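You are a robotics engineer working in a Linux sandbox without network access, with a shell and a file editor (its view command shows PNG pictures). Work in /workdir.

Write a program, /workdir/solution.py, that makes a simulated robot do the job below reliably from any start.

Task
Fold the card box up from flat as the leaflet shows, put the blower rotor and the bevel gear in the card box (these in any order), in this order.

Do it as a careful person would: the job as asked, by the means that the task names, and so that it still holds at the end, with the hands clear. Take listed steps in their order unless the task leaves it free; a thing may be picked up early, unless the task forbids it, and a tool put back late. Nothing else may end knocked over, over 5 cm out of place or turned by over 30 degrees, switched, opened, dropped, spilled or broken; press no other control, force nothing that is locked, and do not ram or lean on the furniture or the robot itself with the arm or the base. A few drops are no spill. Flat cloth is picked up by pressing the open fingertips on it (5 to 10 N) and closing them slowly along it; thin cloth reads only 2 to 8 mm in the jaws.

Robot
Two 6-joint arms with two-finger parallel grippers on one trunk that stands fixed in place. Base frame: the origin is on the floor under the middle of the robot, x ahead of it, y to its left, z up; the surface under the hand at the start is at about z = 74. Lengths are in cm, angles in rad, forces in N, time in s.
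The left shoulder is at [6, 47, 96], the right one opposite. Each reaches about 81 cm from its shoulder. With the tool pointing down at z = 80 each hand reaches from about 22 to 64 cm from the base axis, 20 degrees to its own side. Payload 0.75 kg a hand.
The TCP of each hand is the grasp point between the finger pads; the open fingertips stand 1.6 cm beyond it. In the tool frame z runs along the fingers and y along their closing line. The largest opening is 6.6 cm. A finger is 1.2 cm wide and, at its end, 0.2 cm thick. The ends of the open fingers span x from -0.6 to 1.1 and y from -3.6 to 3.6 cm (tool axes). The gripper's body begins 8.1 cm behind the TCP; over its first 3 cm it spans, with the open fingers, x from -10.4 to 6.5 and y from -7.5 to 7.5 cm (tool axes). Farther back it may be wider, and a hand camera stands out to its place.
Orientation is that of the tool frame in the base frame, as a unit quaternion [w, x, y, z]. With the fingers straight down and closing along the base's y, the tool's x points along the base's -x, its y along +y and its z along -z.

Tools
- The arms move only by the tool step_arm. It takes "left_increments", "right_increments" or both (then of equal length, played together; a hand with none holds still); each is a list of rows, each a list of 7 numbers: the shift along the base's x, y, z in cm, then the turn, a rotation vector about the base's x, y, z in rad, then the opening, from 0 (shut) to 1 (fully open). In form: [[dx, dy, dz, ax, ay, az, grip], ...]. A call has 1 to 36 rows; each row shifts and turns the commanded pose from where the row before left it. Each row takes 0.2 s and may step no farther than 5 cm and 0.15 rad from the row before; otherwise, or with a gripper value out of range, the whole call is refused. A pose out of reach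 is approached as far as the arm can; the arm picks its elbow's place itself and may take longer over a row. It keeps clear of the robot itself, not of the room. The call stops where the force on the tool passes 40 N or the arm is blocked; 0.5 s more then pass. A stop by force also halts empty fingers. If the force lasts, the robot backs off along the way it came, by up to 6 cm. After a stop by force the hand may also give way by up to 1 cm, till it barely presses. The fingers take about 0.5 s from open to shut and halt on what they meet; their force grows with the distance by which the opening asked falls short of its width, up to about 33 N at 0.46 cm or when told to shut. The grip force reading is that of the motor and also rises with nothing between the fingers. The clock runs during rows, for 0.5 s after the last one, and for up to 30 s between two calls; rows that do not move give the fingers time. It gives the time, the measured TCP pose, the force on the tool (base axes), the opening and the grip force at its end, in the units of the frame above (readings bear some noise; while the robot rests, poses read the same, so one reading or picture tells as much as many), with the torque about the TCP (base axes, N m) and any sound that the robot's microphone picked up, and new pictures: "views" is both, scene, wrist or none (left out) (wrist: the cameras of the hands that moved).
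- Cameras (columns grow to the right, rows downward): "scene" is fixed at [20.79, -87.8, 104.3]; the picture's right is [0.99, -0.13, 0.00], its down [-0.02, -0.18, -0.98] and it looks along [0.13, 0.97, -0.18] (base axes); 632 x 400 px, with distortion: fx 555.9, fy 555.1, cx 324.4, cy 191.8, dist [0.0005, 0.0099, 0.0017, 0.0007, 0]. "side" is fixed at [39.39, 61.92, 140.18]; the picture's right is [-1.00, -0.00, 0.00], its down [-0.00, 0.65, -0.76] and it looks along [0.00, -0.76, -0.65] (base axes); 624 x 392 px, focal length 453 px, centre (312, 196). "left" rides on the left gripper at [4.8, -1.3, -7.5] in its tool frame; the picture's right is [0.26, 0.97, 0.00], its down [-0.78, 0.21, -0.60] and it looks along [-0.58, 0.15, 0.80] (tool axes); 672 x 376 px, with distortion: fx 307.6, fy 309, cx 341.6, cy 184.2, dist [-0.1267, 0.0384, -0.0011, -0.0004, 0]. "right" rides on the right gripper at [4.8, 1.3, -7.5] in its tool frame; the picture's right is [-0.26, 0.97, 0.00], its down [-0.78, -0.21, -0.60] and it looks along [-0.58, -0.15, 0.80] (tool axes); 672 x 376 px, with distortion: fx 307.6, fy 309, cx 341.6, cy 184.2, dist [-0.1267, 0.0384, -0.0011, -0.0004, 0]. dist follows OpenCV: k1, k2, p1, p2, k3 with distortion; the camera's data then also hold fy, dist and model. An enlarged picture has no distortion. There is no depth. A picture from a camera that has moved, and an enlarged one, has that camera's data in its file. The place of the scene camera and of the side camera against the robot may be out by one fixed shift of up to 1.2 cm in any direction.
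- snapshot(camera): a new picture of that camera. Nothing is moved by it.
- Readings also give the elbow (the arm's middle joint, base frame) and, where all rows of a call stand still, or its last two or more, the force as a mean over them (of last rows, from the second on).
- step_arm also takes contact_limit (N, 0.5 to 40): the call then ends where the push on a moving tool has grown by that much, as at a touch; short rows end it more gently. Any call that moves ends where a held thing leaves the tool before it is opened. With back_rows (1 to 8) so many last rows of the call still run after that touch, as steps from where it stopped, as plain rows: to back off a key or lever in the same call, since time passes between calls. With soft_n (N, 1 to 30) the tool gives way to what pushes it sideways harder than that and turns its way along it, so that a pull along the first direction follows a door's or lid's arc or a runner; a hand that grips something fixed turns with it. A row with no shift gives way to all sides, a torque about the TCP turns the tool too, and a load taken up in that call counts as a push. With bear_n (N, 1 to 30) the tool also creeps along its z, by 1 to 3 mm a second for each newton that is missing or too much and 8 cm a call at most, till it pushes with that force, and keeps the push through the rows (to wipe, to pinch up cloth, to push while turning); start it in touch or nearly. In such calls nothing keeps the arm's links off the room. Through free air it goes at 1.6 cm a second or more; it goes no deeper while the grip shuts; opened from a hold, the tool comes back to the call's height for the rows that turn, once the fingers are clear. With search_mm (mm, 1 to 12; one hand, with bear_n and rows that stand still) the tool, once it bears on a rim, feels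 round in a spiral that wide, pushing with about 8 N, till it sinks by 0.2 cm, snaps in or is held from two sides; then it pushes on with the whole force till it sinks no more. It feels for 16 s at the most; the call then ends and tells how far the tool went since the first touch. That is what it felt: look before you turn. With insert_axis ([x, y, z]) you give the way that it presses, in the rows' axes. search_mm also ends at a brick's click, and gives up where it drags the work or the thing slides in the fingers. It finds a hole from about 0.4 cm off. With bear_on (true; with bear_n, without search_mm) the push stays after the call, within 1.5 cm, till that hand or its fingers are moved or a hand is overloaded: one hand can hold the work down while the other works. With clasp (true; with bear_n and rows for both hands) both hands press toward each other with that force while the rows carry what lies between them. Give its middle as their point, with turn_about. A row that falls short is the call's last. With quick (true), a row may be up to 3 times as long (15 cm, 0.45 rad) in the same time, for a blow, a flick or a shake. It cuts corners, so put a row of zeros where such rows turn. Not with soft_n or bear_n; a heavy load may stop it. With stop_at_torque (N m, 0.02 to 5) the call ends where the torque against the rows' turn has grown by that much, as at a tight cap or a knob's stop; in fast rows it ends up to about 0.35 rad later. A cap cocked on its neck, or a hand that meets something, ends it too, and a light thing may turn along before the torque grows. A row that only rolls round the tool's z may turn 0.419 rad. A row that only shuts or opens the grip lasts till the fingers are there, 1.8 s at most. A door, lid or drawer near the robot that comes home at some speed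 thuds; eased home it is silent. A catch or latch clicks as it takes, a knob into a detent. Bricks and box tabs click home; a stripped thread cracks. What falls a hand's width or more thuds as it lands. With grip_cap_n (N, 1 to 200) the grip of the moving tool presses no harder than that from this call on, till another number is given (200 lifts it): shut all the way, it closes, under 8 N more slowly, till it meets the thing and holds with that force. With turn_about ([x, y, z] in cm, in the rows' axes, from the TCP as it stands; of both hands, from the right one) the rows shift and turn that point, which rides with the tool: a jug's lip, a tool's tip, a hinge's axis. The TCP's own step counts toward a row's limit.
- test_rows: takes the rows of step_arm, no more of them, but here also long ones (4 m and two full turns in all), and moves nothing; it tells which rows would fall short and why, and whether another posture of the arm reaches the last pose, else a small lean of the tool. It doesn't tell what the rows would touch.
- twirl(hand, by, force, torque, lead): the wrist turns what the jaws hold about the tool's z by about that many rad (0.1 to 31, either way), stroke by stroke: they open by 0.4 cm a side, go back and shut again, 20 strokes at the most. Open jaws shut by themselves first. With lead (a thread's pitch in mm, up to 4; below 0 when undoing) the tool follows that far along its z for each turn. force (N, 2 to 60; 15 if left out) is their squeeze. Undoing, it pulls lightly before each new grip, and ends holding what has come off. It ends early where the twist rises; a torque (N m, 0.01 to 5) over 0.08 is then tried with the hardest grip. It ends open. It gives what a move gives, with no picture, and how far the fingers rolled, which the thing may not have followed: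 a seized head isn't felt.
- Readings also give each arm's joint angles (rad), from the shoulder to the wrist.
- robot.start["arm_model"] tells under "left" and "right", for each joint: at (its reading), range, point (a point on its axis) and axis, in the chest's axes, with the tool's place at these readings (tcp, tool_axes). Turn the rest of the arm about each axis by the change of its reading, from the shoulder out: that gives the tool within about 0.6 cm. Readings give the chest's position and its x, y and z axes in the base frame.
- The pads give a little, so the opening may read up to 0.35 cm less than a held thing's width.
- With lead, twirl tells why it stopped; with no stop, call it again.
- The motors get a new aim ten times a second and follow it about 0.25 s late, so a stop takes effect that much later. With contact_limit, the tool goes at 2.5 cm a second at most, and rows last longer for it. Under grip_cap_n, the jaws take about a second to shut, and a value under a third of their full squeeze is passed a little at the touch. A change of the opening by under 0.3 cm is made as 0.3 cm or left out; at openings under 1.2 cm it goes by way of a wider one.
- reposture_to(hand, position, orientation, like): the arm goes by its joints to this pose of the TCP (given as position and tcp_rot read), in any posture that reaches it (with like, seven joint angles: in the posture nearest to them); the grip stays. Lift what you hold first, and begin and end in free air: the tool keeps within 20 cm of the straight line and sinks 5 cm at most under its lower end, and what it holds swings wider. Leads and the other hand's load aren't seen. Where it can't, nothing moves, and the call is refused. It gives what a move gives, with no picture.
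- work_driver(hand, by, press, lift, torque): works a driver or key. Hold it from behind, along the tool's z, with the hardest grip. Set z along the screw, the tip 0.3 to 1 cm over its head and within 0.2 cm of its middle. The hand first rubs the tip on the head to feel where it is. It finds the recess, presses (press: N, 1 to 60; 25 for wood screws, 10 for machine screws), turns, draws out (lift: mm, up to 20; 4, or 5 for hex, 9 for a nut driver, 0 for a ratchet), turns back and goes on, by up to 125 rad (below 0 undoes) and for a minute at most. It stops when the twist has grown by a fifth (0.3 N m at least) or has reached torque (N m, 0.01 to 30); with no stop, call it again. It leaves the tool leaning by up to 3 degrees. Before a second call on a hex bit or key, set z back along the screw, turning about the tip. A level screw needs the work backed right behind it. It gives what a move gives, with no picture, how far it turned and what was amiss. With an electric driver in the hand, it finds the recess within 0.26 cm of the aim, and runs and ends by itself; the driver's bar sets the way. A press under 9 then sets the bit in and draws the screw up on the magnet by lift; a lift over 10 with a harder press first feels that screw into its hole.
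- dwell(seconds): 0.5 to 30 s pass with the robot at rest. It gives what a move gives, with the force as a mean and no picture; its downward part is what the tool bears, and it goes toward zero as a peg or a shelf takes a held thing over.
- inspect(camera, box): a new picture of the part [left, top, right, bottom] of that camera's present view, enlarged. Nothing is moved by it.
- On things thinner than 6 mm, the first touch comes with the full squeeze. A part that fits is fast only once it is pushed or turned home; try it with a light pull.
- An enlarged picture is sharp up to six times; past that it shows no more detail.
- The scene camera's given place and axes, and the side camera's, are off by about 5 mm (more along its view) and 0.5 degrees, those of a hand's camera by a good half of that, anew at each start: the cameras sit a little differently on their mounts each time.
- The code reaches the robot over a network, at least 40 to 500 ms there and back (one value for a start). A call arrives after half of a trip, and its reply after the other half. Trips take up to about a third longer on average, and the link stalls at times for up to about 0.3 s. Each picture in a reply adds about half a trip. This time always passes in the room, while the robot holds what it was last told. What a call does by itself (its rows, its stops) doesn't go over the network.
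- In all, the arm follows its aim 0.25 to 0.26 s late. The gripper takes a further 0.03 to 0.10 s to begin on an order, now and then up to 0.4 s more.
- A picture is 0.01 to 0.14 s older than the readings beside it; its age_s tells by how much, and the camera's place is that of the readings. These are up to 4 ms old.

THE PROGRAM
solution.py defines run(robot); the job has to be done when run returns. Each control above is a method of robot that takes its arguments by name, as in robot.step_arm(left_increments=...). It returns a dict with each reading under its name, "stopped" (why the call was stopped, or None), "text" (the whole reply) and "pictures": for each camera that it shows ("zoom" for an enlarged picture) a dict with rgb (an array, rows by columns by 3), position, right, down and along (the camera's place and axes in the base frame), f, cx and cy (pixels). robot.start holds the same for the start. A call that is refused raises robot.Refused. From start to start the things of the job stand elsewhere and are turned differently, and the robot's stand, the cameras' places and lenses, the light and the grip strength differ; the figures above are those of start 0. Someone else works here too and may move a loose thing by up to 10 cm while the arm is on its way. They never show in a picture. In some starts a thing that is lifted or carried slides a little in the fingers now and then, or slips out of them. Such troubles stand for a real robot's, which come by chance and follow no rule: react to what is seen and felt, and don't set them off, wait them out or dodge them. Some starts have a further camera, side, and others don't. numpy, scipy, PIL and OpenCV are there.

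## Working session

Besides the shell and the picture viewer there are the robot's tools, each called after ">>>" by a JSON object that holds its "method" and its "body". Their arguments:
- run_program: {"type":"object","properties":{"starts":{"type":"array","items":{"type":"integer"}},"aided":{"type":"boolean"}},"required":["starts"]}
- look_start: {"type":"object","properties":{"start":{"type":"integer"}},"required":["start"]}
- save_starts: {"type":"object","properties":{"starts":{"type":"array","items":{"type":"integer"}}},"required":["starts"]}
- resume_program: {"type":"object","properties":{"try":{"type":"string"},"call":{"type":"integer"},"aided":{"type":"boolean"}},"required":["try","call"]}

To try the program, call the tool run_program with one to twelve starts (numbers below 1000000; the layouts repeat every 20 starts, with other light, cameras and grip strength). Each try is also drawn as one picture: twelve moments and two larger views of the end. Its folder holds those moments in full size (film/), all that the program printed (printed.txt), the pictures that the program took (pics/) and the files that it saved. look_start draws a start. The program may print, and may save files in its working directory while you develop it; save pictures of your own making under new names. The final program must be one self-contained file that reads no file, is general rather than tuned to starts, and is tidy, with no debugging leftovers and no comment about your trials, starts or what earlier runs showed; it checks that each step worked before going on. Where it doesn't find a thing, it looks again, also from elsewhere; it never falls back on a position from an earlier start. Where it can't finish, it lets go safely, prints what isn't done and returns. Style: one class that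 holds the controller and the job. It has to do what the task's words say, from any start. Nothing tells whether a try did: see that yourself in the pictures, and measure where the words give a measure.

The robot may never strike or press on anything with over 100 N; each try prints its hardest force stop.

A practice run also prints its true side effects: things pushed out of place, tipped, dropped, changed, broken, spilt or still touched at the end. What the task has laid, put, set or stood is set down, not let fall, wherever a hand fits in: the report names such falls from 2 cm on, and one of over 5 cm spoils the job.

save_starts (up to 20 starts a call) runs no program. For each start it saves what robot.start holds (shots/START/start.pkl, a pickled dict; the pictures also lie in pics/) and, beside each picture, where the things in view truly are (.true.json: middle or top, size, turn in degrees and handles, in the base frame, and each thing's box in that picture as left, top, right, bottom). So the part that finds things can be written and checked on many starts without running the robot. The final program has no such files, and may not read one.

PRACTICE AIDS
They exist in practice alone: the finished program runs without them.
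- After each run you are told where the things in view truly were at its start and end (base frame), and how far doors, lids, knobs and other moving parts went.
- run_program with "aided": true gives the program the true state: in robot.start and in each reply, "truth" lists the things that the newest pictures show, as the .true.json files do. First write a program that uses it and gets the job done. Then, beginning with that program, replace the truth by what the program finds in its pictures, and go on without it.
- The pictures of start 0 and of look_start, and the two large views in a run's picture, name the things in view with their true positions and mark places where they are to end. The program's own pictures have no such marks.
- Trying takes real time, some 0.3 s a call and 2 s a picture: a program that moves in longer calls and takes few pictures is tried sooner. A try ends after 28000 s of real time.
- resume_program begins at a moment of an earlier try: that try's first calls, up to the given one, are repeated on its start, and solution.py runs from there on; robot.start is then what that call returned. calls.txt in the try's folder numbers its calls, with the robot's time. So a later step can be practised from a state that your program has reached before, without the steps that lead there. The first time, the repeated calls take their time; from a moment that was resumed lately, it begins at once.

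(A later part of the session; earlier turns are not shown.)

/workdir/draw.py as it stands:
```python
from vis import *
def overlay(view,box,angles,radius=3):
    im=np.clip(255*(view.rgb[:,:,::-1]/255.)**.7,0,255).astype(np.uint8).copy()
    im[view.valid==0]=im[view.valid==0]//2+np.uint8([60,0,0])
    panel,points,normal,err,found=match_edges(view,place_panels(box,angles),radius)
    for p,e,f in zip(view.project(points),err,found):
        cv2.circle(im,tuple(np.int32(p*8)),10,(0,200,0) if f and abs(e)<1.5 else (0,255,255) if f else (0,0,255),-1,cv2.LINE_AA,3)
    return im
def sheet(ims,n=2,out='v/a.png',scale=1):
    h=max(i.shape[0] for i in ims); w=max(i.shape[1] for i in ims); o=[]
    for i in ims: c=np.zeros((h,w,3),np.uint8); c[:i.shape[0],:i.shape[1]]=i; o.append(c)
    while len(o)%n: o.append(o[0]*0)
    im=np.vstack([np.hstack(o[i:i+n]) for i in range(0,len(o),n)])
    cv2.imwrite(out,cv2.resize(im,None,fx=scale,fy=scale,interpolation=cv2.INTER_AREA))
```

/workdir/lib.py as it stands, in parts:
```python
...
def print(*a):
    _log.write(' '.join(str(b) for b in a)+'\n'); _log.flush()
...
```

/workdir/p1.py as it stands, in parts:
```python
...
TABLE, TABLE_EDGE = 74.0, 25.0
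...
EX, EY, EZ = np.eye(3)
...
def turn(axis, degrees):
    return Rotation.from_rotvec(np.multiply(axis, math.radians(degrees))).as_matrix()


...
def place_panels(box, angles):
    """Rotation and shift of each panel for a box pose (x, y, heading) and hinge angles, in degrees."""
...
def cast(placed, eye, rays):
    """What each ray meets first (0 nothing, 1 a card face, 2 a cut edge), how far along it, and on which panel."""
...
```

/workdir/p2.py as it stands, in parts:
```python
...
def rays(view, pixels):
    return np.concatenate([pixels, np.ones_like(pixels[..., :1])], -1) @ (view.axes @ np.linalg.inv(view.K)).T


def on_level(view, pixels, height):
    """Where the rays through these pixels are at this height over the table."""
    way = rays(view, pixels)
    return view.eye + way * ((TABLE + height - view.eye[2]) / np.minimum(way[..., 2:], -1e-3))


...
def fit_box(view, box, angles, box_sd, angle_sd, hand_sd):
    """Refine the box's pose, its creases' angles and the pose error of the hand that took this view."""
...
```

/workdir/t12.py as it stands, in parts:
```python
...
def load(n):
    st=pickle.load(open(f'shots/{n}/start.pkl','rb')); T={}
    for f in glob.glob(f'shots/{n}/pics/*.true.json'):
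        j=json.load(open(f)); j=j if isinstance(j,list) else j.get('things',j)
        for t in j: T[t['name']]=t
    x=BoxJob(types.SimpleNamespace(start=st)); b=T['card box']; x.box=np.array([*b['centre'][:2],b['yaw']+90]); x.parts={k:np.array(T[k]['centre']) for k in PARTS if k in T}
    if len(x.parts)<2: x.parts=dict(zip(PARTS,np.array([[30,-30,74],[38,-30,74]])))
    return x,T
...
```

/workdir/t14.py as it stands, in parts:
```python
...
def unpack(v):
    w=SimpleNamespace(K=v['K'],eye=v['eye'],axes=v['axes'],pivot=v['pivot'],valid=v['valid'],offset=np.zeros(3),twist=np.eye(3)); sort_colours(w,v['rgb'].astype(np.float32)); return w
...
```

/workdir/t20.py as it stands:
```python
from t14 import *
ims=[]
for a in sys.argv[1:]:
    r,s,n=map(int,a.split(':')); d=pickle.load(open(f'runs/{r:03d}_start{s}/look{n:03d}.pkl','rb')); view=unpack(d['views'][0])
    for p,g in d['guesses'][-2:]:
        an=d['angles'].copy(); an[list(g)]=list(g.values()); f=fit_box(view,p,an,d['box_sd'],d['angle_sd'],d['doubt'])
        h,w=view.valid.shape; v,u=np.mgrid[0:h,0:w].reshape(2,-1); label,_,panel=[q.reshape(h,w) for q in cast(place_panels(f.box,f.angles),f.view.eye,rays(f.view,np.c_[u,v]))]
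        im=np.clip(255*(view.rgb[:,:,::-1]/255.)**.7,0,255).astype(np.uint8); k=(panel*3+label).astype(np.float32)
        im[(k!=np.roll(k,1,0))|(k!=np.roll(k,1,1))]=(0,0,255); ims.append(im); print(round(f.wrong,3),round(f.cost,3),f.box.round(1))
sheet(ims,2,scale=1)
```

```bash
cd /workdir; awk '/^STEP [0-9]+ square_walls -1/,/XXX/' runs/080_start4/log.txt | sed -E 's/lf[0-9]+ //; s/ lb[0-9]+//' | cut -c1-200 | head -62
```

```text
STEP 14 square_walls -1 call 209 t382 | F73 B90 rf94 rb89 box[31.8 17.1 -1. ] t0
 carried t384 l [7.1 2.5 3.3] F [ 2. -1.  3.] op 0.2/33 | F73 B90 rf94 rb89 box[31.8 17.1 -1. ] t0
 look35 r 19+111/79 box [-0.6  0.4  0.7] dz -0.06 w [-0.4  1.8 -2.1] F73 B90 rf87 rb85
 axes right (-90, 0, -18)
   m[0.5 0.1 0.2] [-1 -0 2] [-3.4 -6.6 4.3] H[-0.2 0.4 0.0] [2 -1 3] [6.5 3.0 3.3] F90 B90 rf94 rb89 box[31.8 17.1 -1. ] t0
STEP 15 crease_flap -1 call 216 t394 | F80 B90 rf94 rb89 box[31.8 17.1 -1. ] t0
 carried t395 l [7.2 2.5 3.3] F [ 2. -1.  3.] op 0.2/33 | F80 B90 rf94 rb89 box[31.8 17.1 -1. ] t0
 look36 r 18+134/78 box [-1.1  0.2  2. ] dz -0.16 w [-0.8  2.3 -2.1] F86 B86 rf87 rb85
 lifted t404 l [7.9 2.4 7.9] F [ 0. -1. -4.] op 0.2/33 | F80 B72 rf94 rb89 box[32.2 17.  -1. ] t17
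   m[0.0 0.0 0.0] [-4 -10 2] [2.3 -20.5 3.7] H[0.4 0.7 0.0] [2 5 -3] [6.3 2.8 7.9] F80 B71 rf94 rb89 Ro2 Rt1 Ri0 box[32.6 17.8 -1. ] t18
   m[-0.3 0.9 0.3] [-0 -1 -6] [2.5 -17.1 7.1] H[-0.3 0.4 -0.0] [-0 4 14] [6.7 2.9 3.3] F80 B88 rf94 rb89 Ro27 Rt10 Ri9 box[31.5 17.1 -1. ] t0
   m[-0.5 1.3 0.6] [-3 -5 -0] [2.1 -13.5 11.1] H[-0.3 0.4 -0.0] [-4 8 14] [6.7 2.9 3.3] F80 B88 rf94 rb89 Ro57 Rt7 Ri6 box[31.5 17.1 -1. ] t0
 look37 r 20+149/66 1051+131/38 box [ 0.1  0.  -0.1] dz -0.19 w [ 1.   2.1 -1.8] F86 B86 rf87 rb85 Ro54 Rt9 Ri7
   m[-0.9 1.4 0.5] [5 5 -2] [1.3 -9.1 13.0] H[-0.1 0.1 -0.1] [-4 6 7] [6.6 2.9 3.3] F80 B88 rf94 rb89 Ro82 Rt6 Ri6 box[31.8  9.6 -1. ] t0
   m[-0.5 0.9 0.7] [-3 -8 2] [1.5 -2.9 11.2] H[-0.1 0.1 -0.1] [-2 5 7] [6.6 2.9 3.3] F80 B88 rf94 rb90 Ro90 Rt50 Ri13 box[31.8  9.6 -1. ] t0
   m[-0.7 0.9 0.2] [3 5 -2] [1.6 -13.3 10.7] H[-0.1 0.1 -0.1] [-3 4 7] [6.6 2.9 3.3] F80 B88 rf94 rb89 Ro50 Rt28 Ri2 box[31.8  9.6 -1. ] t0
 look38 r 16+162/66 55+179/57 54+187/60 box [-1.2  0.   2.1] dz -0.27 w [-1.1  2.4 -2.1] F86 B86 rf90 rb85 Ro49 Rt25 Ri4
STEP 16 roll_flap -1 call 233 t430 | F80 B88 rf94 rb89 Ro50 Rt28 Ri2 box[31.8  9.6 -1. ] t0
 carried t434 l [8.  2.7 3.3] F [-1. -2.  6.] op 0.2/33 | F80 B89 rf94 rb89 Ro50 Rt28 Ri2 Lo1 box[33.8 10.1 -3. ] t0
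 look39 r 16+163/71 box [-1.3 -0.1  2.7] dz -0.25 w [-1.6  2.6 -2.1] F86 B86 rf91 rb86 Ro47 Rt27 Ri6
 axes right (0, 0, -3)
   m[-0.1 0.1 0.0] [-3 -7 2] [-0.8 -11.1 7.9] H[0.1 0.1 -0.1] [-0 -0 7] [6.5 2.9 3.3] F80 B89 rf94 rb90 Ro90 Rt51 Ri8 Lo1 box[33.8 10.1 -3. ] t0
   m[-0.0 -0.4 0.0] [-1 1 5] [-0.8 -10.1 4.6] H[0.1 0.1 -0.1] [-1 -0 7] [6.5 2.9 3.3] F81 B89 rf94 rb90 Ro90 Rt65 Ri57 Lo1 box[33.8 10.1 -3. ] t0
   m[0.0 -0.1 0.6] [2 6 6] [-0.8 -10.2 3.2] H[0.0 -0.0 -0.1] [1 -0 6] [6.6 2.9 3.2] F82 B89 rf89 rb90 Ro89 Rt65 Ri94 Lo0 box[33.7  9.9 -2. ] t0
 shut t451 r [  0.2 -10.5   1.6] F [ 1.  1. 10.] op 0.8/33 | F83 B89 rf90 rb90 Ro90 Rt64 Ri116 Lo0 box[33.8  9.9 -2. ] t0
 down t454 r [  0.2 -10.5   1. ] F [ 2.  3. 12.] op 0.9/9 | F83 B89 rf90 rb90 Ro90 Rt65 Ri115 Lo0 box[33.8  9.9 -2. ] t0
 shut t459 r [ -3.4 -10.5   1.5] F [ 2.  3. -0.] op 0.8/33 | F83 B89 rf90 rb90 Ro90 Rt61 Ri119 Lo0 box[33.7  9.9 -2. ] t0
 down t461 r [ -3.4 -10.6   1.4] F [-1.  0. 13.] op 0.9/12 | F83 B89 rf90 rb90 Ro90 Rt61 Ri118 Lo0 box[33.7  9.8 -2. ] t0
 axes right (-90, 0, -4)
 top t474 r [ -0.1 -10.    6.7] F [ 2.  3. 19.] op 0.0/24 | F81 B89 rf86 rb89 Ro49 Rt35 Ri82 box[33.7  9.8 -2. ] t0
 top t475 r [ -0.1 -10.1   6.7] F [ 5.  7. 24.] op 0.0/25 | F82 B89 rf86 rb89 Ro48 Rt35 Ri83 box[33.7  9.8 -2. ] t0
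 top t476 r [ -0.1 -10.2   6.7] F [ 4.  6. 25.] op 0.0/25 | F82 B89 rf85 rb89 Ro47 Rt34 Ri84 box[33.7  9.8 -2. ] t0
 top t477 r [ -0.1 -10.4   6.6] F [ 2.  4. 28.] op 0.0/24 | F83 B89 rf82 rb89 Ro46 Rt33 Ri86 box[33.7  9.8 -2. ] t0
 top t478 r [ -0.1 -10.5   6.6] F [ 5.  4. 30.] op 0.0/25 | F84 B89 rf81 rb89 Ro44 Rt32 Ri87 box[33.7  9.8 -2. ] t0
 look40 r 19+192/98 22+196/37 312+192/52 box [-1.3 -0.3  2.4] dz -0.26 w [-1.8  3.1 -2.1] F86 B86 rf91 rb86 Ro47 Rt61 Ri45
STEP 17 square_walls -1 call 262 t481 | F80 B89 rf84 rb89 Ro47 Rt34 Ri70 box[33.7  9.8 -2. ] t0
 carried t483 l [8.  2.9 3.2] F [-0. -1.  7.] op 0.2/33 | F80 B89 rf84 rb89 Ro47 Rt34 Ri70 box[33.7  9.8 -2. ] t0
 look41 r 24+234/98 box [-1.1 -0.3  2.2] dz -0.16 w [-2.   3.  -2.1] F82 B89 rf91 rb86 Ro47 Rt61 Ri45
 axes right (-90, 0, -18)
   m[0.3 0.1 0.1] [-4 -5 1] [-4.0 -7.3 4.3] H[-0.1 -0.1 -0.1] [-0 -1 5] [6.5 2.9 3.2] F84 B89 rf84 rb89 Ro39 Rt35 Ri71 box[33.7  9.8 -2. ] t0
STEP 18 roll_flap -1 call 269 t493 | F80 B89 rf84 rb89 Ro40 Rt35 Ri70 box[33.7  9.8 -2. ] t0
 carried t494 l [7.8 3.  3.2] F [ 0. -1.  7.] op 0.2/33 | F80 B89 rf84 rb89 Ro40 Rt35 Ri70 box[33.7  9.8 -2. ] t0
 look42 r 18+173/115 box [-1.3 -0.5  2.1] dz -0.18 w [-2.5  3.3 -2.2] F86 B86 rf86 rb87 Ro41 Rt62 Ri48
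 axes right (0, 0, -3)
   m[-0.2 -0.0 -0.4] [-3 -7 1] [-1.1 -11.6 7.5] H[-0.1 -0.1 -0.1] [-0 -1 6] [6.5 2.9 3.2] F80 B89 rf84 rb89 Ro40 Rt35 Ri70 box[33.7  9.8 -2. ] t0
   m[0.2 -1.0 0.6] [-4 -9 18] [-1.0 -11.6 5.2] H[0.3 0.4 -0.1] [1 2 6] [6.6 2.9 3.2] F82 B89 rf74 rb89 Ro33 Rt57 Ri62 box[34.  10.3 -2. ] t0
   m[0.5 -1.4 1.0] [-4 -5 22] [-0.8 -13.3 3.6] H[0.8 1.0 -0.1] [1 3 8] [6.5 2.9 3.2] F89 B89 rf76 rb89 Ro15 Rt112 Ri14 box[34.5 11.  -3. ] t0
 shut t512 r [  0.6 -11.3   1.9] F [-4. -7. 17.] op 3.7/33 | F84 B89 rf81 rb89 Rt108 Ri42 box[34.5 11.  -3. ] t0
 shut t518 r [ -0.2 -10.8   1.9] F [10.  0.  8.] op 3.9/29 | F84 B88 rf83 rb89 Rt106 Ri47 box[34.1 11.2 -5. ] t0
 shut t523 r [-0.  -8.9  0.6] F [-3. -5.  2.] op 0.2/33 | F81 B89 rf93 rb94 Ro10 Rt98 Ri82 box[33.9 10.5 -3. ] t0
 down t525 r [ 0.1 -9.1  0. ] F [-3. -5. 11.] op 0.3/12 | F87 B89 rf91 rb93 Ro12 Rt98 Ri85 box[33.9 10.5 -3. ] t0
 shut t530 r [ -0.2 -10.4   2.4] F [1. 3. 2.] op 0.2/33 | F81 B88 rf88 rb89 Ro9 Rt66 Ri63 box[33.4  9.5 -1. ] t0
 down t532 r [ -0.1 -11.5   1.9] F [-4. -2. 24.] op 0.4/11 | F86 B89 rf78 rb84 Rt64 Ri56 box[33.4  9.5 -1. ] t0
 axes right (-90, 0, -4)
 top t547 r [  0.4 -11.4   3.1] F [ -4. -11.  30.] op 0.0/26 | F92 B88 rf74 rb83 Ro2 Rt49 Ri43 box[33.3  9.8 -3. ] t0
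 look43 r 46+215/43 70+231/75 315+140/34 box [-1.5 -0.2  7.4] dz -0.13 w [-2.4  2.4 -2.3] F86 B86 rf88 rb87 Ro53 Rt31 Ri10
STEP 19 square_walls -1 call 301 t549 | F80 B88 rf84 rb89 Ro12 Rt49 Ri43 box[33.3  9.8 -3. ] t0
 carried t551 l [8.5 2.1 3.2] F [-1. -1.  8.] op 0.2/33 | F80 B88 rf84 rb89 Ro12 Rt49 Ri43 box[33.3  9.8 -3. ] t0
 look44 r 35+245/48 box [-1.5  0.   5.4] dz -0.03 w [-1.8  2.6 -2.3] F83 B85 rf88 rb87 Ro53 Rt31 Ri10
 axes right (-90, 0, -18)
   m[0.3 0.1 0.1] [-4 -5 2] [-3.9 -7.2 4.3] H[-0.3 -0.2 -0.1] [-2 -2 6] [6.6 2.9 3.2] F84 B88 rf84 rb89 Ro12 Rt49 Ri43 box[33.3  9.8 -3. ] t0
STEP 20 roll_flap -1 call 308 t561 | F80 B88 rf84 rb89 Ro12 Rt49 Ri43 box[33.3  9.8 -3. ] t0
```

```bash
cd /workdir; awk '/^STEP [0-9]+ crease_flap 1/,/XXX/' runs/080_start11/log.txt | sed -E 's/rf[0-9]+ //; s/ rb[0-9]+//; s/Ro[0-9]+ Rt[0-9]+ Ri[0-9]+//' | cut -c1-200 | head -32
```

```text
STEP 16 crease_flap 1 call 254 t474 | F86 B87 lf84 lb85  box[32.8 10.4  0. ] t0
 axes right (-90, 1, -18)
 look40 r 41+132/84 box [-0.1 -0.2  0.1] dz -0.01 w [3.1 0.2 1.6] F86 B86 lf82 lb84 
 pinched t485 r [ 6.7 -3.2  3.4] F [ -8. -11.   2.] op 0.2/30 | F86 B89 lf84 lb85  box[32.6 10.5  0. ] t0
 carried t488 r [ 6.6 -3.   3.4] F [4. 7. 4.] op 0.2/30 | F86 B90 lf84 lb84  box[32.3  7.5  0. ] t0
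 look41 l 21+114/92 box [-0.3  0.2 -2.2] dz -0.04 w [-2.4  2.5  2.7] F86 B86 lf81 lb84 
 lifted t497 r [ 7.4 -3.6  7.6] F [ 0. -0. -3.] op 0.2/30 | F86 B90 lf84 lb84  box[32.4  7.3  0. ] t0
   m[0.0 0.0 0.0] [-3 2 2] [3.1 19.5 4.1] H[0.1 0.0 0.2] [3 4 -4] [6.8 -3.5 7.9] F86 B90 lf84 lb84  box[32.6  7.3  0. ] t1
   m[0.2 0.0 0.3] [-1 1 -5] [3.4 19.0 7.0] H[0.1 -0.6 0.0] [-1 -4 12] [6.9 -3.5 3.4] F86 B90 lf84 lb84  Lo21 Lt8 Li7 box[32.4  6.7  0. ] t1
   m[0.1 -0.3 0.3] [-0 1 -4] [3.3 15.5 10.8] H[0.1 -0.6 0.0] [-5 -10 10] [6.9 -3.5 3.4] F86 B90 lf84 lb86  Lo45 Lt9 Li8 box[32.4  6.7  0. ] t0
 look42 l 287+125/49 352+105/73 box [-1.6 -0.1 -1.6] dz -0.06 w [-2.6  2.5  2.8] F86 B86 lf81 lb84 
FAILED RuntimeError('the finger did not get under the flap') ['crease_flap:1080'] F86 B90 lf84 lb86  Lo45 Lt9 Li8 box[32.4  6.8  0. ] t0
 pic 43
STEP 17 survey  call 272 t504 | F86 B90 lf84 lb86  Lo45 Lt9 Li8 box[32.4  6.8  0. ] t0
 look44 l 40+128/91 78+113/85 80+135/86 box [-0.2  0.6 -0.1] dz -0.08 w [-1.9  2.6  2.9] F84 B86 lf81 lb84  Lo18 Lt3
 look45 l 25+166/127 31+170/137 48+179/122 box [0.1 0.  0.6] dz 0.01 w [-1.5  2.6  2.7] F84 B87 lf81 lb84  Lo18 Lt3
 look46 r 26+185/90 box [0.1 0.  0.6] dz -0.24 w [ 4.2 -0.1  2.4] F84 B87 lf81 lb84  Lo18 Lt3
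 look47 r 44+84/34 box [0.1 0.  0.6] dz 0.00 w [ 3.5 -0.6  1.7] F84 B87 lf81 lb84  Lo18 Lt3
 part blower rotor 0.94 [ 32.66 -31.73  74.  ] [32.9, -31.3, 75.7]
 part bevel gear 0.85 [ 34.27 -39.67  74.  ] [34.7, -39.1, 75.6]
STEP 18 judge  call 280 t517 | F86 B90 lf84 lb85  Lo17 box[32.5  6.9  0. ] t0
 look48 l 24+121/94 26+119/93 59+115/60 box [-0.1  0.4 -1.4] dz 0.09 w [-1.6  2.5  2.8] F84 B87 lf80 lb84  Lo19 Lt2 Li-1
STEP 19 crease_flap 1 call 282 t531 | F86 B90 lf84 lb85  Lo17 box[32.5  6.9  0. ] t0
 axes right (-90, 1, -18)
 look49 r 38+141/89 box [-0.1 -0.   0.5] dz 0.02 w [ 4.9 -0.1  2.4] F85 B88 lf80 lb84  Lo19 Lt2 Li-1
 pinched t542 r [ 6.9 -3.1  3.2] F [-5. -8.  1.] op 0.2/30 | F86 B90 lf84 lb85  Lo17 box[32.6  7.1  0. ] t0
 carried t544 r [ 7.  -3.1  3.2] F [-1. -2.  8.] op 0.2/30 | F86 B90 lf84 lb85  Lo17 box[32.6  7.1  0. ] t0
 look50 l 20+121/90 box [-0.3  0.4 -1.9] dz 0.13 w [-1.7  2.9  2.8] F85 B88 lf79 lb84  Lo19 Lt2 Li-1
 lifted t552 r [ 7.3 -3.5  3.3] F [ 3.  4. -2.] op 0.2/30 | F86 B90 lf84 lb85  Lo17 box[32.6  7.1  0. ] t0
   m[0.0 0.0 0.0] [-4 3 2] [3.5 18.9 4.2] H[0.0 0.0 0.1] [3 2 -2] [6.8 -3.3 3.3] F86 B90 lf84 lb85  Lo19 box[32.6  7.1  0. ] t1
   m[0.1 -0.1 0.2] [-1 1 -4] [3.5 18.7 7.0] H[-0.1 -0.3 -0.0] [2 2 8] [6.9 -3.3 3.2] F86 B90 lf84 lb85  Lo28 Lt2 Li1 box[32.4  6.8  0. ] t0
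   m[-0.3 -0.4 0.3] [-1 1 -4] [3.0 15.3 10.7] H[-0.1 -0.3 -0.0] [-5 -9 7] [6.8 -3.3 3.2] F86 B90 lf84 lb87  Lo48 Lt5 Li4 box[32.4  6.8  0. ] t0
```

```bash
cd /workdir; for d in runs/080_start* runs/079_start{6,7,13,14}; do echo -n "$d: "; grep -E "^STEP" $d/log.txt | awk '/raise_wall -1/{f=1} f{n=$3 $4 ($5=="call"?"":$5); gsub(/fold_ear/,"e",n); gsub(/_wall[s]*|_flap/,"",n); F="";B=""; for(i=1;i<=NF;i++){if($i~/^F[0-9]/)F=$i; if($i~/^B[0-9]/)B=$i}; printf "%s:%s,%s ",n,F,B} /roll_flap -1/{exit}'; echo; done; awk '/^STEP [0-9]+ raise_wall -1/,/square/' runs/080_start4/log.txt | cut -c1-180
```

```text
runs/080_start1: raise-1:F24,B86 straighten39.0:F15,B86 straighten39.0:F16,B86 raise-1:F16,B86 e-11:F86,B85 e11:F79,B85 e-1-1:F79,B78 e1-1:F78,B90 square-1:F78,B91 crease-1:F86,B91 roll-1:F86,B89 
runs/080_start10: raise-1:F28,B85 e-11:F84,B85 e11:F78,B85 e-1-1:F78,B77 e1-1:F76,B88 square-1:F76,B88 crease-1:F84,B88 surveycall225:F84,B87 judgecall233:F84,B86 surveycall235:F84,B86 judgecall241:F84,B86 surveycall243:F84,B86 judgecall249:F84,B86 surveycall251:F84,B86 judgecall257:F84,B86 surveycall259:F84,B86 judgecall265:F84,B86 
runs/080_start11: raise-1:F24,B86 e-11:F86,B86 e11:F79,B86 e-1-1:F77,B77 e1-1:F79,B89 square-1:F79,B89 crease-1:F86,B89 roll-1:F84,B87 
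runs/080_start2: raise-1:F24,B84 e-11:F86,B83 e11:F79,B83 e-1-1:F79,B77 e1-1:F78,B88 square-1:F78,B88 crease-1:F86,B88 roll-1:F85,B87 
runs/080_start4: raise-1:F22,B87 e-11:F80,B87 e11:F73,B87 e-1-1:F73,B79 e1-1:F73,B90 square-1:F73,B90 crease-1:F80,B90 roll-1:F80,B88 
runs/080_start5: raise-1:F24,B87 e-11:F84,B87 e11:F79,B87 e-1-1:F79,B79 e1-1:F75,B89 square-1:F75,B88 crease-1:F84,B88 roll-1:F84,B87 
runs/080_start8: raise-1:F26,B84 e-11:F85,B84 e11:F77,B84 e-1-1:F77,B76 e1-1:F76,B89 square-1:F76,B89 crease-1:F85,B89 surveycall229:F84,B87 judgecall237:F84,B85 surveycall239:F84,B85 judgecall245:F84,B85 surveycall247:F84,B85 judgecall253:F84,B85 surveycall255:F84,B85 judgecall261:F84,B85 surveycall263:F84,B85 judgecall269:F84,B85 
runs/080_start9: raise-1:F25,B86 e-11:F82,B86 e11:F77,B86 e-1-1:F77,B78 e1-1:F74,B88 square-1:F74,B88 crease-1:F83,B88 surveycall226:F82,B87 judgecall234:F82,B87 surveycall236:F82,B87 judgecall242:F82,B87 surveycall244:F82,B87 judgecall250:F82,B87 surveycall252:F82,B87 judgecall258:F82,B87 surveycall260:F82,B87 judgecall266:F82,B87 
runs/079_start6: raise-1:F23,B86 e-11:F83,B86 e11:F76,B86 e-1-1:F76,B80 e1-1:F74,B88 square-1:F73,B88 crease-1:F84,B88 roll-1:F82,B87 
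runs/079_start7: raise-1:F25,B86 e-11:F84,B86 e11:F79,B86 e-1-1:F79,B77 e1-1:F78,B88 e1-1:F78,B89 e1-1:F78,B89 e1-1:F78,B89 square-1:F78,B89 crease-1:F85,B89 roll-1:F84,B88 
runs/079_start13: raise-1:F22,B84 e-11:F83,B84 e11:F77,B84 e-1-1:F77,B75 e1-1:F76,B88 square-1:F76,B88 crease-1:F84,B88 roll-1:F83,B87 
runs/079_start14: raise-1:F23,B86 e-11:F85,B85 e11:F79,B85 e-1-1:F79,B78 e1-1:F75,B87 square-1:F75,B88 crease-1:F86,B88 roll-1:F83,B87 
STEP 9 raise_wall -1 call 127 t198 | F22 B87 rf-1 rb-8 lb-12 box[38.5 16.5  1. ] t0
 hover right (1.2, -9.2) 28
 look23 r 19+80/74 box [-0.2 -0.1  0.2] dz -0.08 w [-0.4  2.3 -2. ] F22 B87 rb-8 lb-8
 hold [  0.    0.  -23.8] t212 r [ 1.3 -9.6  0.4] F [ 7. 12. 23.] op 0.0/24 | F22 B87 rf-1 rb-8 lb-12 box[39.  16.6  0. ] t0
 axes left (90, -11.0, 12)
 look24 l 8+126/81 13+126/63 box [-0.2 -0.6 -2.2] dz 0.06 w [-1.6  2.6  5.4] F22 B87 rb-8 lb-8
   m[0.4 -1.0 0.5] [-6 3 -4] [-7.7 -3.8 3.8] H[-1.2 -0.4 -0.1] [-1 -2 30] [0.4 -9.3 0.4] F45 B87 rf-1 rb-8 lb-12 box[39.  16.5 -1. ] t0
   m[0.7 -1.0 0.5] [-5 -1 -7] [-6.9 -4.1 5.3] H[-1.2 -0.4 -0.1] [5 1 29] [0.3 -9.4 0.4] F58 B87 rf-1 rb-8 lb-12 Ro1 box[39.1 16.6 -1. ] t0
   m[1.0 -0.9 0.7] [-8 6 -2] [-5.0 -4.0 6.4] H[-1.2 -0.4 -0.1] [7 1 26] [0.2 -9.4 0.4] F78 B87 rf-1 rb-8 lb-12 Ro1 box[39.2 16.6 -1. ] t0
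   m[1.0 -0.9 0.8] [-8 5 3] [-3.2 -3.9 6.5] H[-1.2 -0.4 -0.1] [-1 -8 23] [0.2 -9.4 0.4] F96 B87 rf-1 rb-8 lb-12 Ro1 box[39.2 16.6 -1. ] t0
   m[0.7 -0.9 0.8] [-7 3 5] [-1.7 -4.0 5.8] H[-1.2 -0.3 -0.1] [2 -1 23] [0.2 -9.4 0.4] F114 B87 rf-1 rb-8 lb-12 Ro1 box[39.2 16.6 -1. ] t0
   m[0.5 -0.8 0.6] [-6 2 6] [-0.6 -3.9 4.4] H[-1.2 -0.3 -0.1] [-1 -4 26] [0.2 -9.4 0.4] F133 B87 rf-1 rb-8 lb-12 Ro1 box[39.2 16.6 -1. ] t0
   m[0.6 -0.8 0.5] [-3 1 4] [-0.5 -3.8 4.3] H[-1.2 -0.3 -0.1] [-0 -4 26] [0.2 -9.3 0.4] F135 B87 rf-1 lf-1 rb-8 lb-12 Ro1 box[39.2 16.6 -1. ] t0
   m[0.2 -0.1 0.2] [4 -3 -3] [-5.2 -3.1 6.0] H[-1.2 -0.3 -0.1] [-5 -6 30] [0.2 -9.3 0.4] F80 B87 rf-1 lf-1 rb-8 lb-12 Ro1 box[39.2 16.6 -1. ] t0
 look25 l 15+154/109 13+168/112 187+144/74 box [-0.2 -0.4 -1.9] dz -0.15 w [-2.   3.2  5.4] F81 B87 rf-8 lf-4 rb-8 lb-8
STEP 10 fold_ear -1 1 call 152 t248 | F80 B87 rf-1 lf-1 rb-8 lb-12 Ro1 box[39.2 16.6 -1. ] t0
 hold [  0.   0. -21.] t248 r [ 0.7 -8.9  0.4] F [-5. -4. 27.] op 0.0/25 | F80 B87 rf-1 lf-1 rb-8 lb-12 Ro1 box[39.2 16.6 -1. ] t0
 look26 l 14+85/83 box [-0.3 -0.2 -1.9] dz -0.07 w [-1.5  3.1  5.4] F79 B87 rf-8 lf-1 rb-8 lb-8
 axes left (90, 12, 12, 0)
   m[0.4 -0.2 0.1] [-5 1 2] [-3.1 14.9 2.3] H[-1.2 -0.3 -0.1] [-4 -3 26] [0.2 -9.3 0.4] F82 B87 rf-1 lf26 rb-8 lb-12 Ro1 box[39.2 16.6 -1. ] t0
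   m[0.4 -0.3 0.2] [-4 4 2] [-1.9 12.6 2.3] H[-1.2 -0.3 -0.1] [-4 -4 27] [0.3 -9.4 0.4] F80 B87 rf-1 lf71 rb-8 lb-12 Ro1 box[39.3 16.7 -2. ] t0
   m[0.0 -0.6 0.2] [-4 4 1] [-1.8 9.3 2.2] H[-1.2 -0.3 -0.1] [-5 -2 26] [0.3 -9.4 0.4] F77 B87 rf-1 lf113 rb-8 lb-12 Ro1 box[39.3 16.7 -2. ] t0
   m[-0.4 -0.5 0.0] [5 -2 -2] [-4.4 6.7 2.1] H[-1.2 -0.3 -0.1] [-4 -3 27] [0.3 -9.4 0.4] F73 B87 rf-1 lf148 rb-8 lb-12 Ro1 box[39.3 16.7 -2. ] t0
 look27 l 13+78/79 29+89/71 59+88/66 box [-0.6 -0.3 -2. ] dz -0.09 w [-1.2  3.5  5.4] F73 B87 rf-8 lf83 rb-8 lb-8
STEP 11 fold_ear 1 1 call 164 t277 | F73 B87 rf-1 lf88 rb-8 lb-12 Ro1 box[39.3 16.7 -1. ] t0
 hold [  0.   0. -21.] t277 r [ 1.1 -9.1  0.4] F [-5. -3. 27.] op 0.0/25 | F73 B87 rf-1 lf88 rb-8 lb-12 Ro1 box[39.3 16.7 -1. ] t0
 look28 l 36+61/90 box [-0.4 -0.2 -1.8] dz -0.14 w [-1.6  3.3  5.4] F72 B86 rf-8 lf84 rb-8 lb-7
 axes left (90, -12, 12, 0)
   m[-0.5 -0.1 -0.2] [7 -0 -4] [3.2 14.8 2.0] H[-1.1 -0.3 -0.1] [-2 -1 28] [0.2 -9.4 0.4] F73 B87 rf-1 lf88 rb-8 lb23 Ro1 box[39.3 16.7 -1. ] t0
   m[-0.5 -0.4 0.0] [6 1 -4] [1.6 12.6 2.2] H[-1.1 -0.3 -0.1] [-2 0 26] [0.2 -9.4 0.4] F73 B85 rf-1 lf88 rb-8 lb71 Ro1 box[39.3 16.7 -1. ] t0
   m[-0.2 -0.4 0.1] [4 0 -3] [1.3 9.6 2.2] H[-1.1 -0.3 -0.1] [-2 -0 27] [0.2 -9.4 0.4] F73 B84 rf-1 lf102 rb-8 lb109 Ro1 box[39.3 16.7 -1. ] t0
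   m[0.3 -0.3 0.3] [-5 4 2] [3.8 6.9 2.4] H[-1.1 -0.3 -0.1] [-3 0 26] [0.2 -9.4 0.4] F73 B79 rf-1 lf88 rb-8 lb144 Ro1 box[39.3 16.7 -1. ] t0
 look29 l 14+66/99 17+82/96 29+82/85 box [-0.2 -0.2 -1.7] dz -0.21 w [-1.3  2.8  5.4] F72 B80 rf-8 lf84 rb-8 lb85
STEP 12 fold_ear -1 -1 call 176 t306 | F73 B79 rf-1 lf88 rb-8 lb87 Ro1 box[39.3 16.7 -1. ] t0
 axes left (90, 1, 18)
 look30 l 21+82/107 box [-0.1 -0.2 -0.9] dz -0.08 w [-1.1  3.4  5.5] F72 B80 rf-8 lf84 rb-8 lb85
 pinched t317 l [7.1 3.2 3.3] F [-2.  2.  3.] op 0.2/33 | F73 B89 rf-1 lf88 rb-4 lb87 box[40.6 17.1 -5. ] t0
 carried t319 l [7.2 3.4 3.4] F [ 6. -2.  4.] op 0.2/33 | F73 B90 rf-1 lf88 rb-7 lb87 box[38.5 17.3  1. ] t0
 look31 r 21+128/84 box [-0.8  0.2  1.3] dz -0.01 w [-0.3  2.3 -2.1] F73 B85 rf-2 lf84 rb-8 lb85
 axes right (-82, 12, -20, -8)
   m[0.3 0.3 0.2] [-5 -7 1] [-3.7 -14.9 2.5] H[-0.1 0.3 0.0] [5 -1 4] [6.5 2.9 3.3] F76 B90 rf20 lf88 rb-7 lb87 box[38.4 17.4  1. ] t0
   m[0.3 0.4 0.3] [-6 -7 1] [-2.1 -12.7 2.5] H[-0.1 0.3 0.0] [4 -2 4] [6.5 3.0 3.3] F78 B90 rf69 lf88 rb-7 lb87 box[38.4 17.4  1. ] t0
   m[-0.2 0.7 0.3] [-5 -9 2] [-2.2 -9.4 2.5] H[-0.1 0.3 0.0] [4 -2 4] [6.5 3.0 3.3] F76 B90 rf115 lf88 rb-7 lb87 box[38.4 17.4  1. ] t0
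   m[-0.9 0.8 0.2] [-4 -9 2] [-5.1 -6.6 2.3] H[-0.1 0.3 0.0] [4 -1 3] [6.5 3.0 3.3] F73 B90 rf157 lf88 rb-7 lb87 box[38.4 17.4  1. ] t0
 look32 r 18+131/78 31+140/71 61+141/66 box [-0.7  0.3  0.6] dz -0.01 w [-0.2  2.3 -2.1] F73 B85 rf85 lf84 rb-8 lb85
STEP 13 fold_ear 1 -1 call 195 t349 | F73 B90 rf94 lf88 rb-7 lb87 box[38.3 17.5  1. ] t0
 carried t353 l [7.4 2.9 3.3] F [ 7. -4.  3.] op 0.2/33 | F73 B90 rf94 lf88 rb-7 lb87 box[32.2 17.   0. ] t0
 look33 r 34+93/120 box [-0.7  0.3  0.7] dz -0.15 w [ 0.   2.3 -2.1] F72 B88 rf87 lf84 rb-7 lb85
 axes right (-90, -12, -12, 0)
   m[-0.7 0.1 -0.4] [7 8 -3] [2.9 -14.8 1.7] H[-0.0 0.4 0.0] [4 -2 6] [6.6 3.0 3.3] F73 B89 rf94 lf88 rb26 lb87 box[31.9 17.1 -1. ] t0
   m[-0.7 0.2 -0.4] [4 4 -3] [1.5 -12.8 1.7] H[-0.1 0.4 0.0] [3 -2 5] [6.5 3.0 3.3] F73 B89 rf94 lf88 rb70 lb87 box[31.9 17.2 -2. ] t0
   m[-0.2 0.6 0.4] [-3 -8 2] [1.4 -9.4 2.4] H[-0.1 0.4 0.0] [3 -2 4] [6.5 3.0 3.3] F73 B89 rf103 lf88 rb115 lb87 box[31.9 17.2 -2. ] t0
   m[-0.0 0.4 0.6] [-6 -10 2] [3.6 -6.8 2.7] H[-0.1 0.4 0.0] [3 -1 4] [6.5 3.0 3.3] F73 B89 rf94 lf88 rb148 lb87 box[31.9 17.2 -2. ] t0
 look34 r 15+95/103 16+105/102 17+105/99 box [-0.5  0.4  0.8] dz -0.23 w [ 0.   1.9 -2. ] F72 B88 rf87 lf84 rb85 lb85
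STEP 14 square_walls -1 call 209 t382 | F73 B90 rf94 lf88 rb89 lb87 box[31.8 17.1 -1. ] t0
```

```bash
cd /workdir; python3 t14.py 80:11:42; python3 t20.py 80:11:42 80:5:37
```

```text
80:11:42 0.288 [30.8  6.7 -1.6] [ 0. 86. 86. 90. 81. 90. 84. 90. 85. 95. -0.  0.  0.] (array([32.4,  6.8,  0. ]), array([ 0. , 85.8, 89.6, 89.5, 83.8, 89.6, 86.3, 89.5, 88.2, 91.1, 44.6,
        9. ,  8. ]))
0.353 0.43 [30.7  6.9 -2. ]
0.288 0.388 [30.8  6.7 -1.6]
0.075 0.239 [32.3 16.2  0.3]
0.791 0.968 [32.6 16.3  1.5]
```

View /workdir/v/a.png

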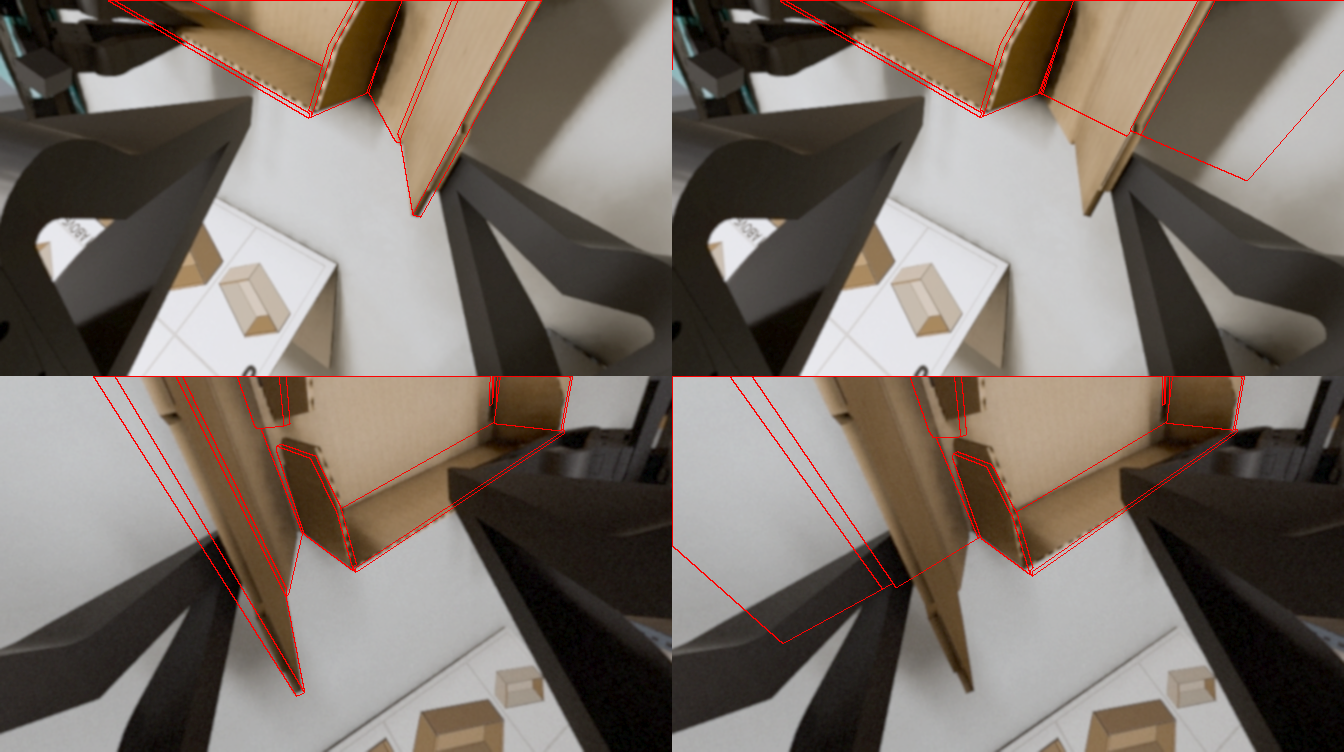

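```bash
cd /workdir; cat > t23.py <<'P'
import pickle,sys,glob,numpy as np
from t14 import *
from multiprocessing import Pool
def one(f):
    d=pickle.load(open(f,'rb'))
    if 'guesses' not in d or d['truth'] is None or d['box_sd'][0]>3: return None
    v=unpack(d['views'][0]); T=np.nan_to_num(d['truth'][1])
    def an(g): a=d['angles'].copy(); a[list(g)]=list(g.values()); return a
    p,g=min(d['guesses'],key=lambda pg:abs(an(pg[1])-T).sum())
    q=fit_box(v,p,an(g),d['box_sd'],d['angle_sd'],d['doubt']); view=q.view
    h,w=view.valid.shape; vv,u=np.mgrid[2:h:4,2:w:4]; pixels=np.c_[u.ravel(),vv.ravel()]
    label=cast(place_panels(q.box,q.angles),view.eye,rays(view,pixels))[0].reshape(u.shape)
    ok=view.valid[vv,u]>0; inside=cv2.erode(np.uint8(label==1),np.ones((3,3)))>0; outside=cv2.erode(np.uint8(label==0),np.ones((5,5)))>0
    card=view.card[vv,u]&ok; patches=cv2.connectedComponents(np.uint8(card),connectivity=4)[1]; card&=np.isin(patches,patches[card&(label>0)])
    t=view.tint[vv,u]; a=t[inside&card]; b=t[outside&card]
    if len(a)<50: return None
    return f,q.wrong,np.percentile(a,[2,10,50,90]),len(a),len(b),np.percentile(b,[10,50,90]) if len(b) else np.zeros(3)
if __name__=='__main__':
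    fs=sorted(glob.glob('runs/080*/look*.pkl'))+sorted(glob.glob('runs/079*/look*.pkl'))
    with Pool(2) as P: R=[r for r in P.map(one,fs) if r]
    np.set_printoptions(precision=2,suppress=True)
    print(np.percentile([r[2] for r in R],[2,10,50,90],axis=0))
    for r in sorted(R,key=lambda r:-r[4]/r[3])[:25]: print(r[0][5:-4],'%.3f'%r[1],*r[2:])
P
time python3 t23.py
```

```text
[[0.14 0.14 0.16 0.19]
 [0.15 0.16 0.19 0.25]
 [0.19 0.2  0.25 0.36]
 [0.22 0.24 0.3  0.51]]
080_start10/look055 0.414 [0.23 0.24 0.28 0.44] 703 535 [0.18 0.22 0.27]
080_start10/look060 0.404 [0.23 0.24 0.27 0.39] 749 545 [0.18 0.21 0.26]
079_start2/look053 0.358 [0.16 0.17 0.2  0.31] 862 621 [0.14 0.16 0.2 ]
080_start10/look040 0.393 [0.23 0.23 0.26 0.35] 794 531 [0.18 0.21 0.26]
079_start1/look052 0.362 [0.22 0.23 0.27 0.39] 1047 671 [0.16 0.18 0.2 ]
080_start1/look051 0.358 [0.23 0.24 0.28 0.39] 1034 635 [0.15 0.19 0.2 ]
080_start11/look069 0.358 [0.21 0.21 0.26 0.4 ] 1528 925 [0.16 0.19 0.2 ]
080_start11/look042 0.353 [0.21 0.22 0.27 0.4 ] 1480 871 [0.17 0.19 0.2 ]
080_start11/look060 0.351 [0.2  0.21 0.26 0.4 ] 1564 915 [0.16 0.19 0.2 ]
080_start8/look040 0.344 [0.22 0.23 0.26 0.33] 864 498 [0.18 0.2  0.24]
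079_start5/look049 0.349 [0.18 0.18 0.2  0.33] 798 455 [0.15 0.17 0.2 ]
080_start11/look051 0.342 [0.2  0.21 0.26 0.4 ] 1607 900 [0.16 0.19 0.2 ]
079_start7/look048 0.254 [0.22 0.22 0.26 0.37] 1649 604 [0.15 0.16 0.18]
080_start2/look042 0.217 [0.16 0.17 0.22 0.37] 1965 541 [0.14 0.17 0.19]
080_start2/look039 0.018 [0.21 0.25 0.33 0.45] 1116 291 [0.12 0.13 0.15]
079_start2/look049 0.014 [0.16 0.19 0.25 0.41] 2163 485 [0.12 0.13 0.15]
080_start2/look045 0.016 [0.17 0.18 0.25 0.37] 1444 280 [0.12 0.14 0.18]
080_start5/look035 0.013 [0.17 0.19 0.31 0.43] 2022 328 [0.12 0.13 0.15]
079_start5/look038 0.012 [0.17 0.18 0.31 0.43] 2122 307 [0.12 0.13 0.15]
079_start2/look056 0.095 [0.15 0.17 0.23 0.38] 2184 312 [0.12 0.13 0.14]
080_start5/look043 0.130 [0.18 0.19 0.23 0.35] 2186 295 [0.14 0.17 0.19]
080_start2/look041 0.020 [0.17 0.19 0.26 0.36] 2169 272 [0.12 0.14 0.17]
080_start2/look037 0.010 [0.21 0.28 0.35 0.45] 2270 254 [0.12 0.13 0.14]
079_start4/look022 0.093 [0.15 0.16 0.2  0.32] 4641 507 [0.28 0.32 0.38]
080_start2/look038 0.010 [0.21 0.29 0.35 0.45] 2332 240 [0.12 0.13 0.14]
real	1m11.134s
user	2m14.485s
sys	0m3.260s
```

```bash
cd /workdir; cat > t24.py <<'P'
import pickle,sys,glob,numpy as np
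from t14 import *
from multiprocessing import Pool
def one(f):
    d=pickle.load(open(f,'rb'))
    if 'guesses' not in d or d['truth'] is None or d['box_sd'][0]>3 or not np.any(d['box_sd']): return None
    v=unpack(d['views'][0]); T=np.nan_to_num(d['truth'][1])
    def an(g): a=d['angles'].copy(); a[list(g)]=list(g.values()); return a
    p,g=min(d['guesses'],key=lambda pg:abs(an(pg[1])-T).sum())
    q=fit_box(v,p,an(g),d['box_sd'],d['angle_sd'],d['doubt']); view=q.view
    if abs(q.angles-T).max()>15: return None
    h,w=view.valid.shape; vv,u=np.mgrid[2:h:4,2:w:4]; pixels=np.c_[u.ravel(),vv.ravel()]
    label=cast(place_panels(q.box,q.angles),view.eye,rays(view,pixels))[0].reshape(u.shape)
    ok=view.valid[vv,u]>0; inside=cv2.erode(np.uint8(label==1),np.ones((3,3)))>0; outside=cv2.erode(np.uint8(label==0),np.ones((5,5)))>0
    ground=on_level(view,pixels,0); near=((abs((ground[:,:2]-q.box[:2])@turn(EZ,q.box[2])[:2,:2])<[16,28]).all(1)&(ground[:,0]>TABLE_EDGE)).reshape(u.shape)
    card=view.card[vv,u]&ok&(near|(label>0)); patches=cv2.connectedComponents(np.uint8(card),connectivity=4)[1]; card&=np.isin(patches,patches[card&(label>0)])
    t=view.tint[vv,u]; l=view.light[vv,u]
    return f,np.c_[l,t].reshape(0,2) if 0 else np.stack([l,t],-1)[inside&card],np.stack([l,t],-1)[outside&card],np.median(l[view.bare[vv,u]&ok])
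if __name__=='__main__':
    fs=sorted(glob.glob('runs/080*/look*.pkl'))+sorted(glob.glob('runs/079*/look*.pkl'))
    with Pool(2) as P: R=[r for r in P.map(one,fs) if r]
    pickle.dump(R,open('v/tints.pkl','wb'))
    ims=[]
    for s in sorted({r[0].split('/')[1] for r in R})[:16]:
        S=[r for r in R if r[0].split('/')[1]==s]; im=np.zeros((200,256,3))
        for k,ch in((1,1),(2,2)):
            a=np.concatenate([r[k] for r in S]); H=np.histogram2d(a[:,1],a[:,0],(200,256),((0,.6),(0,256)))[0]; im[:,:,ch]=np.log1p(cv2.GaussianBlur(H,(0,0),1)*4)/4
        im=np.uint8(np.clip(im[::-1]*255,0,255)).copy(); cv2.putText(im,s[2:]+' %d'%np.median([r[3] for r in S]),(90,15),0,.45,(255,255,255))
        for t in(.1,.2,.3,.4): cv2.line(im,(0,int(200-t/.6*200)),(256,int(200-t/.6*200)),(90,90,90))
        for l in(50,100,150,200): cv2.line(im,(l,0),(l,200),(90,90,90))
        ims.append(im)
    sheet(ims,4,scale=1.2)
P
time python3 t24.py
```

```text
real	1m6.083s
user	2m1.296s
sys	0m2.624s
```

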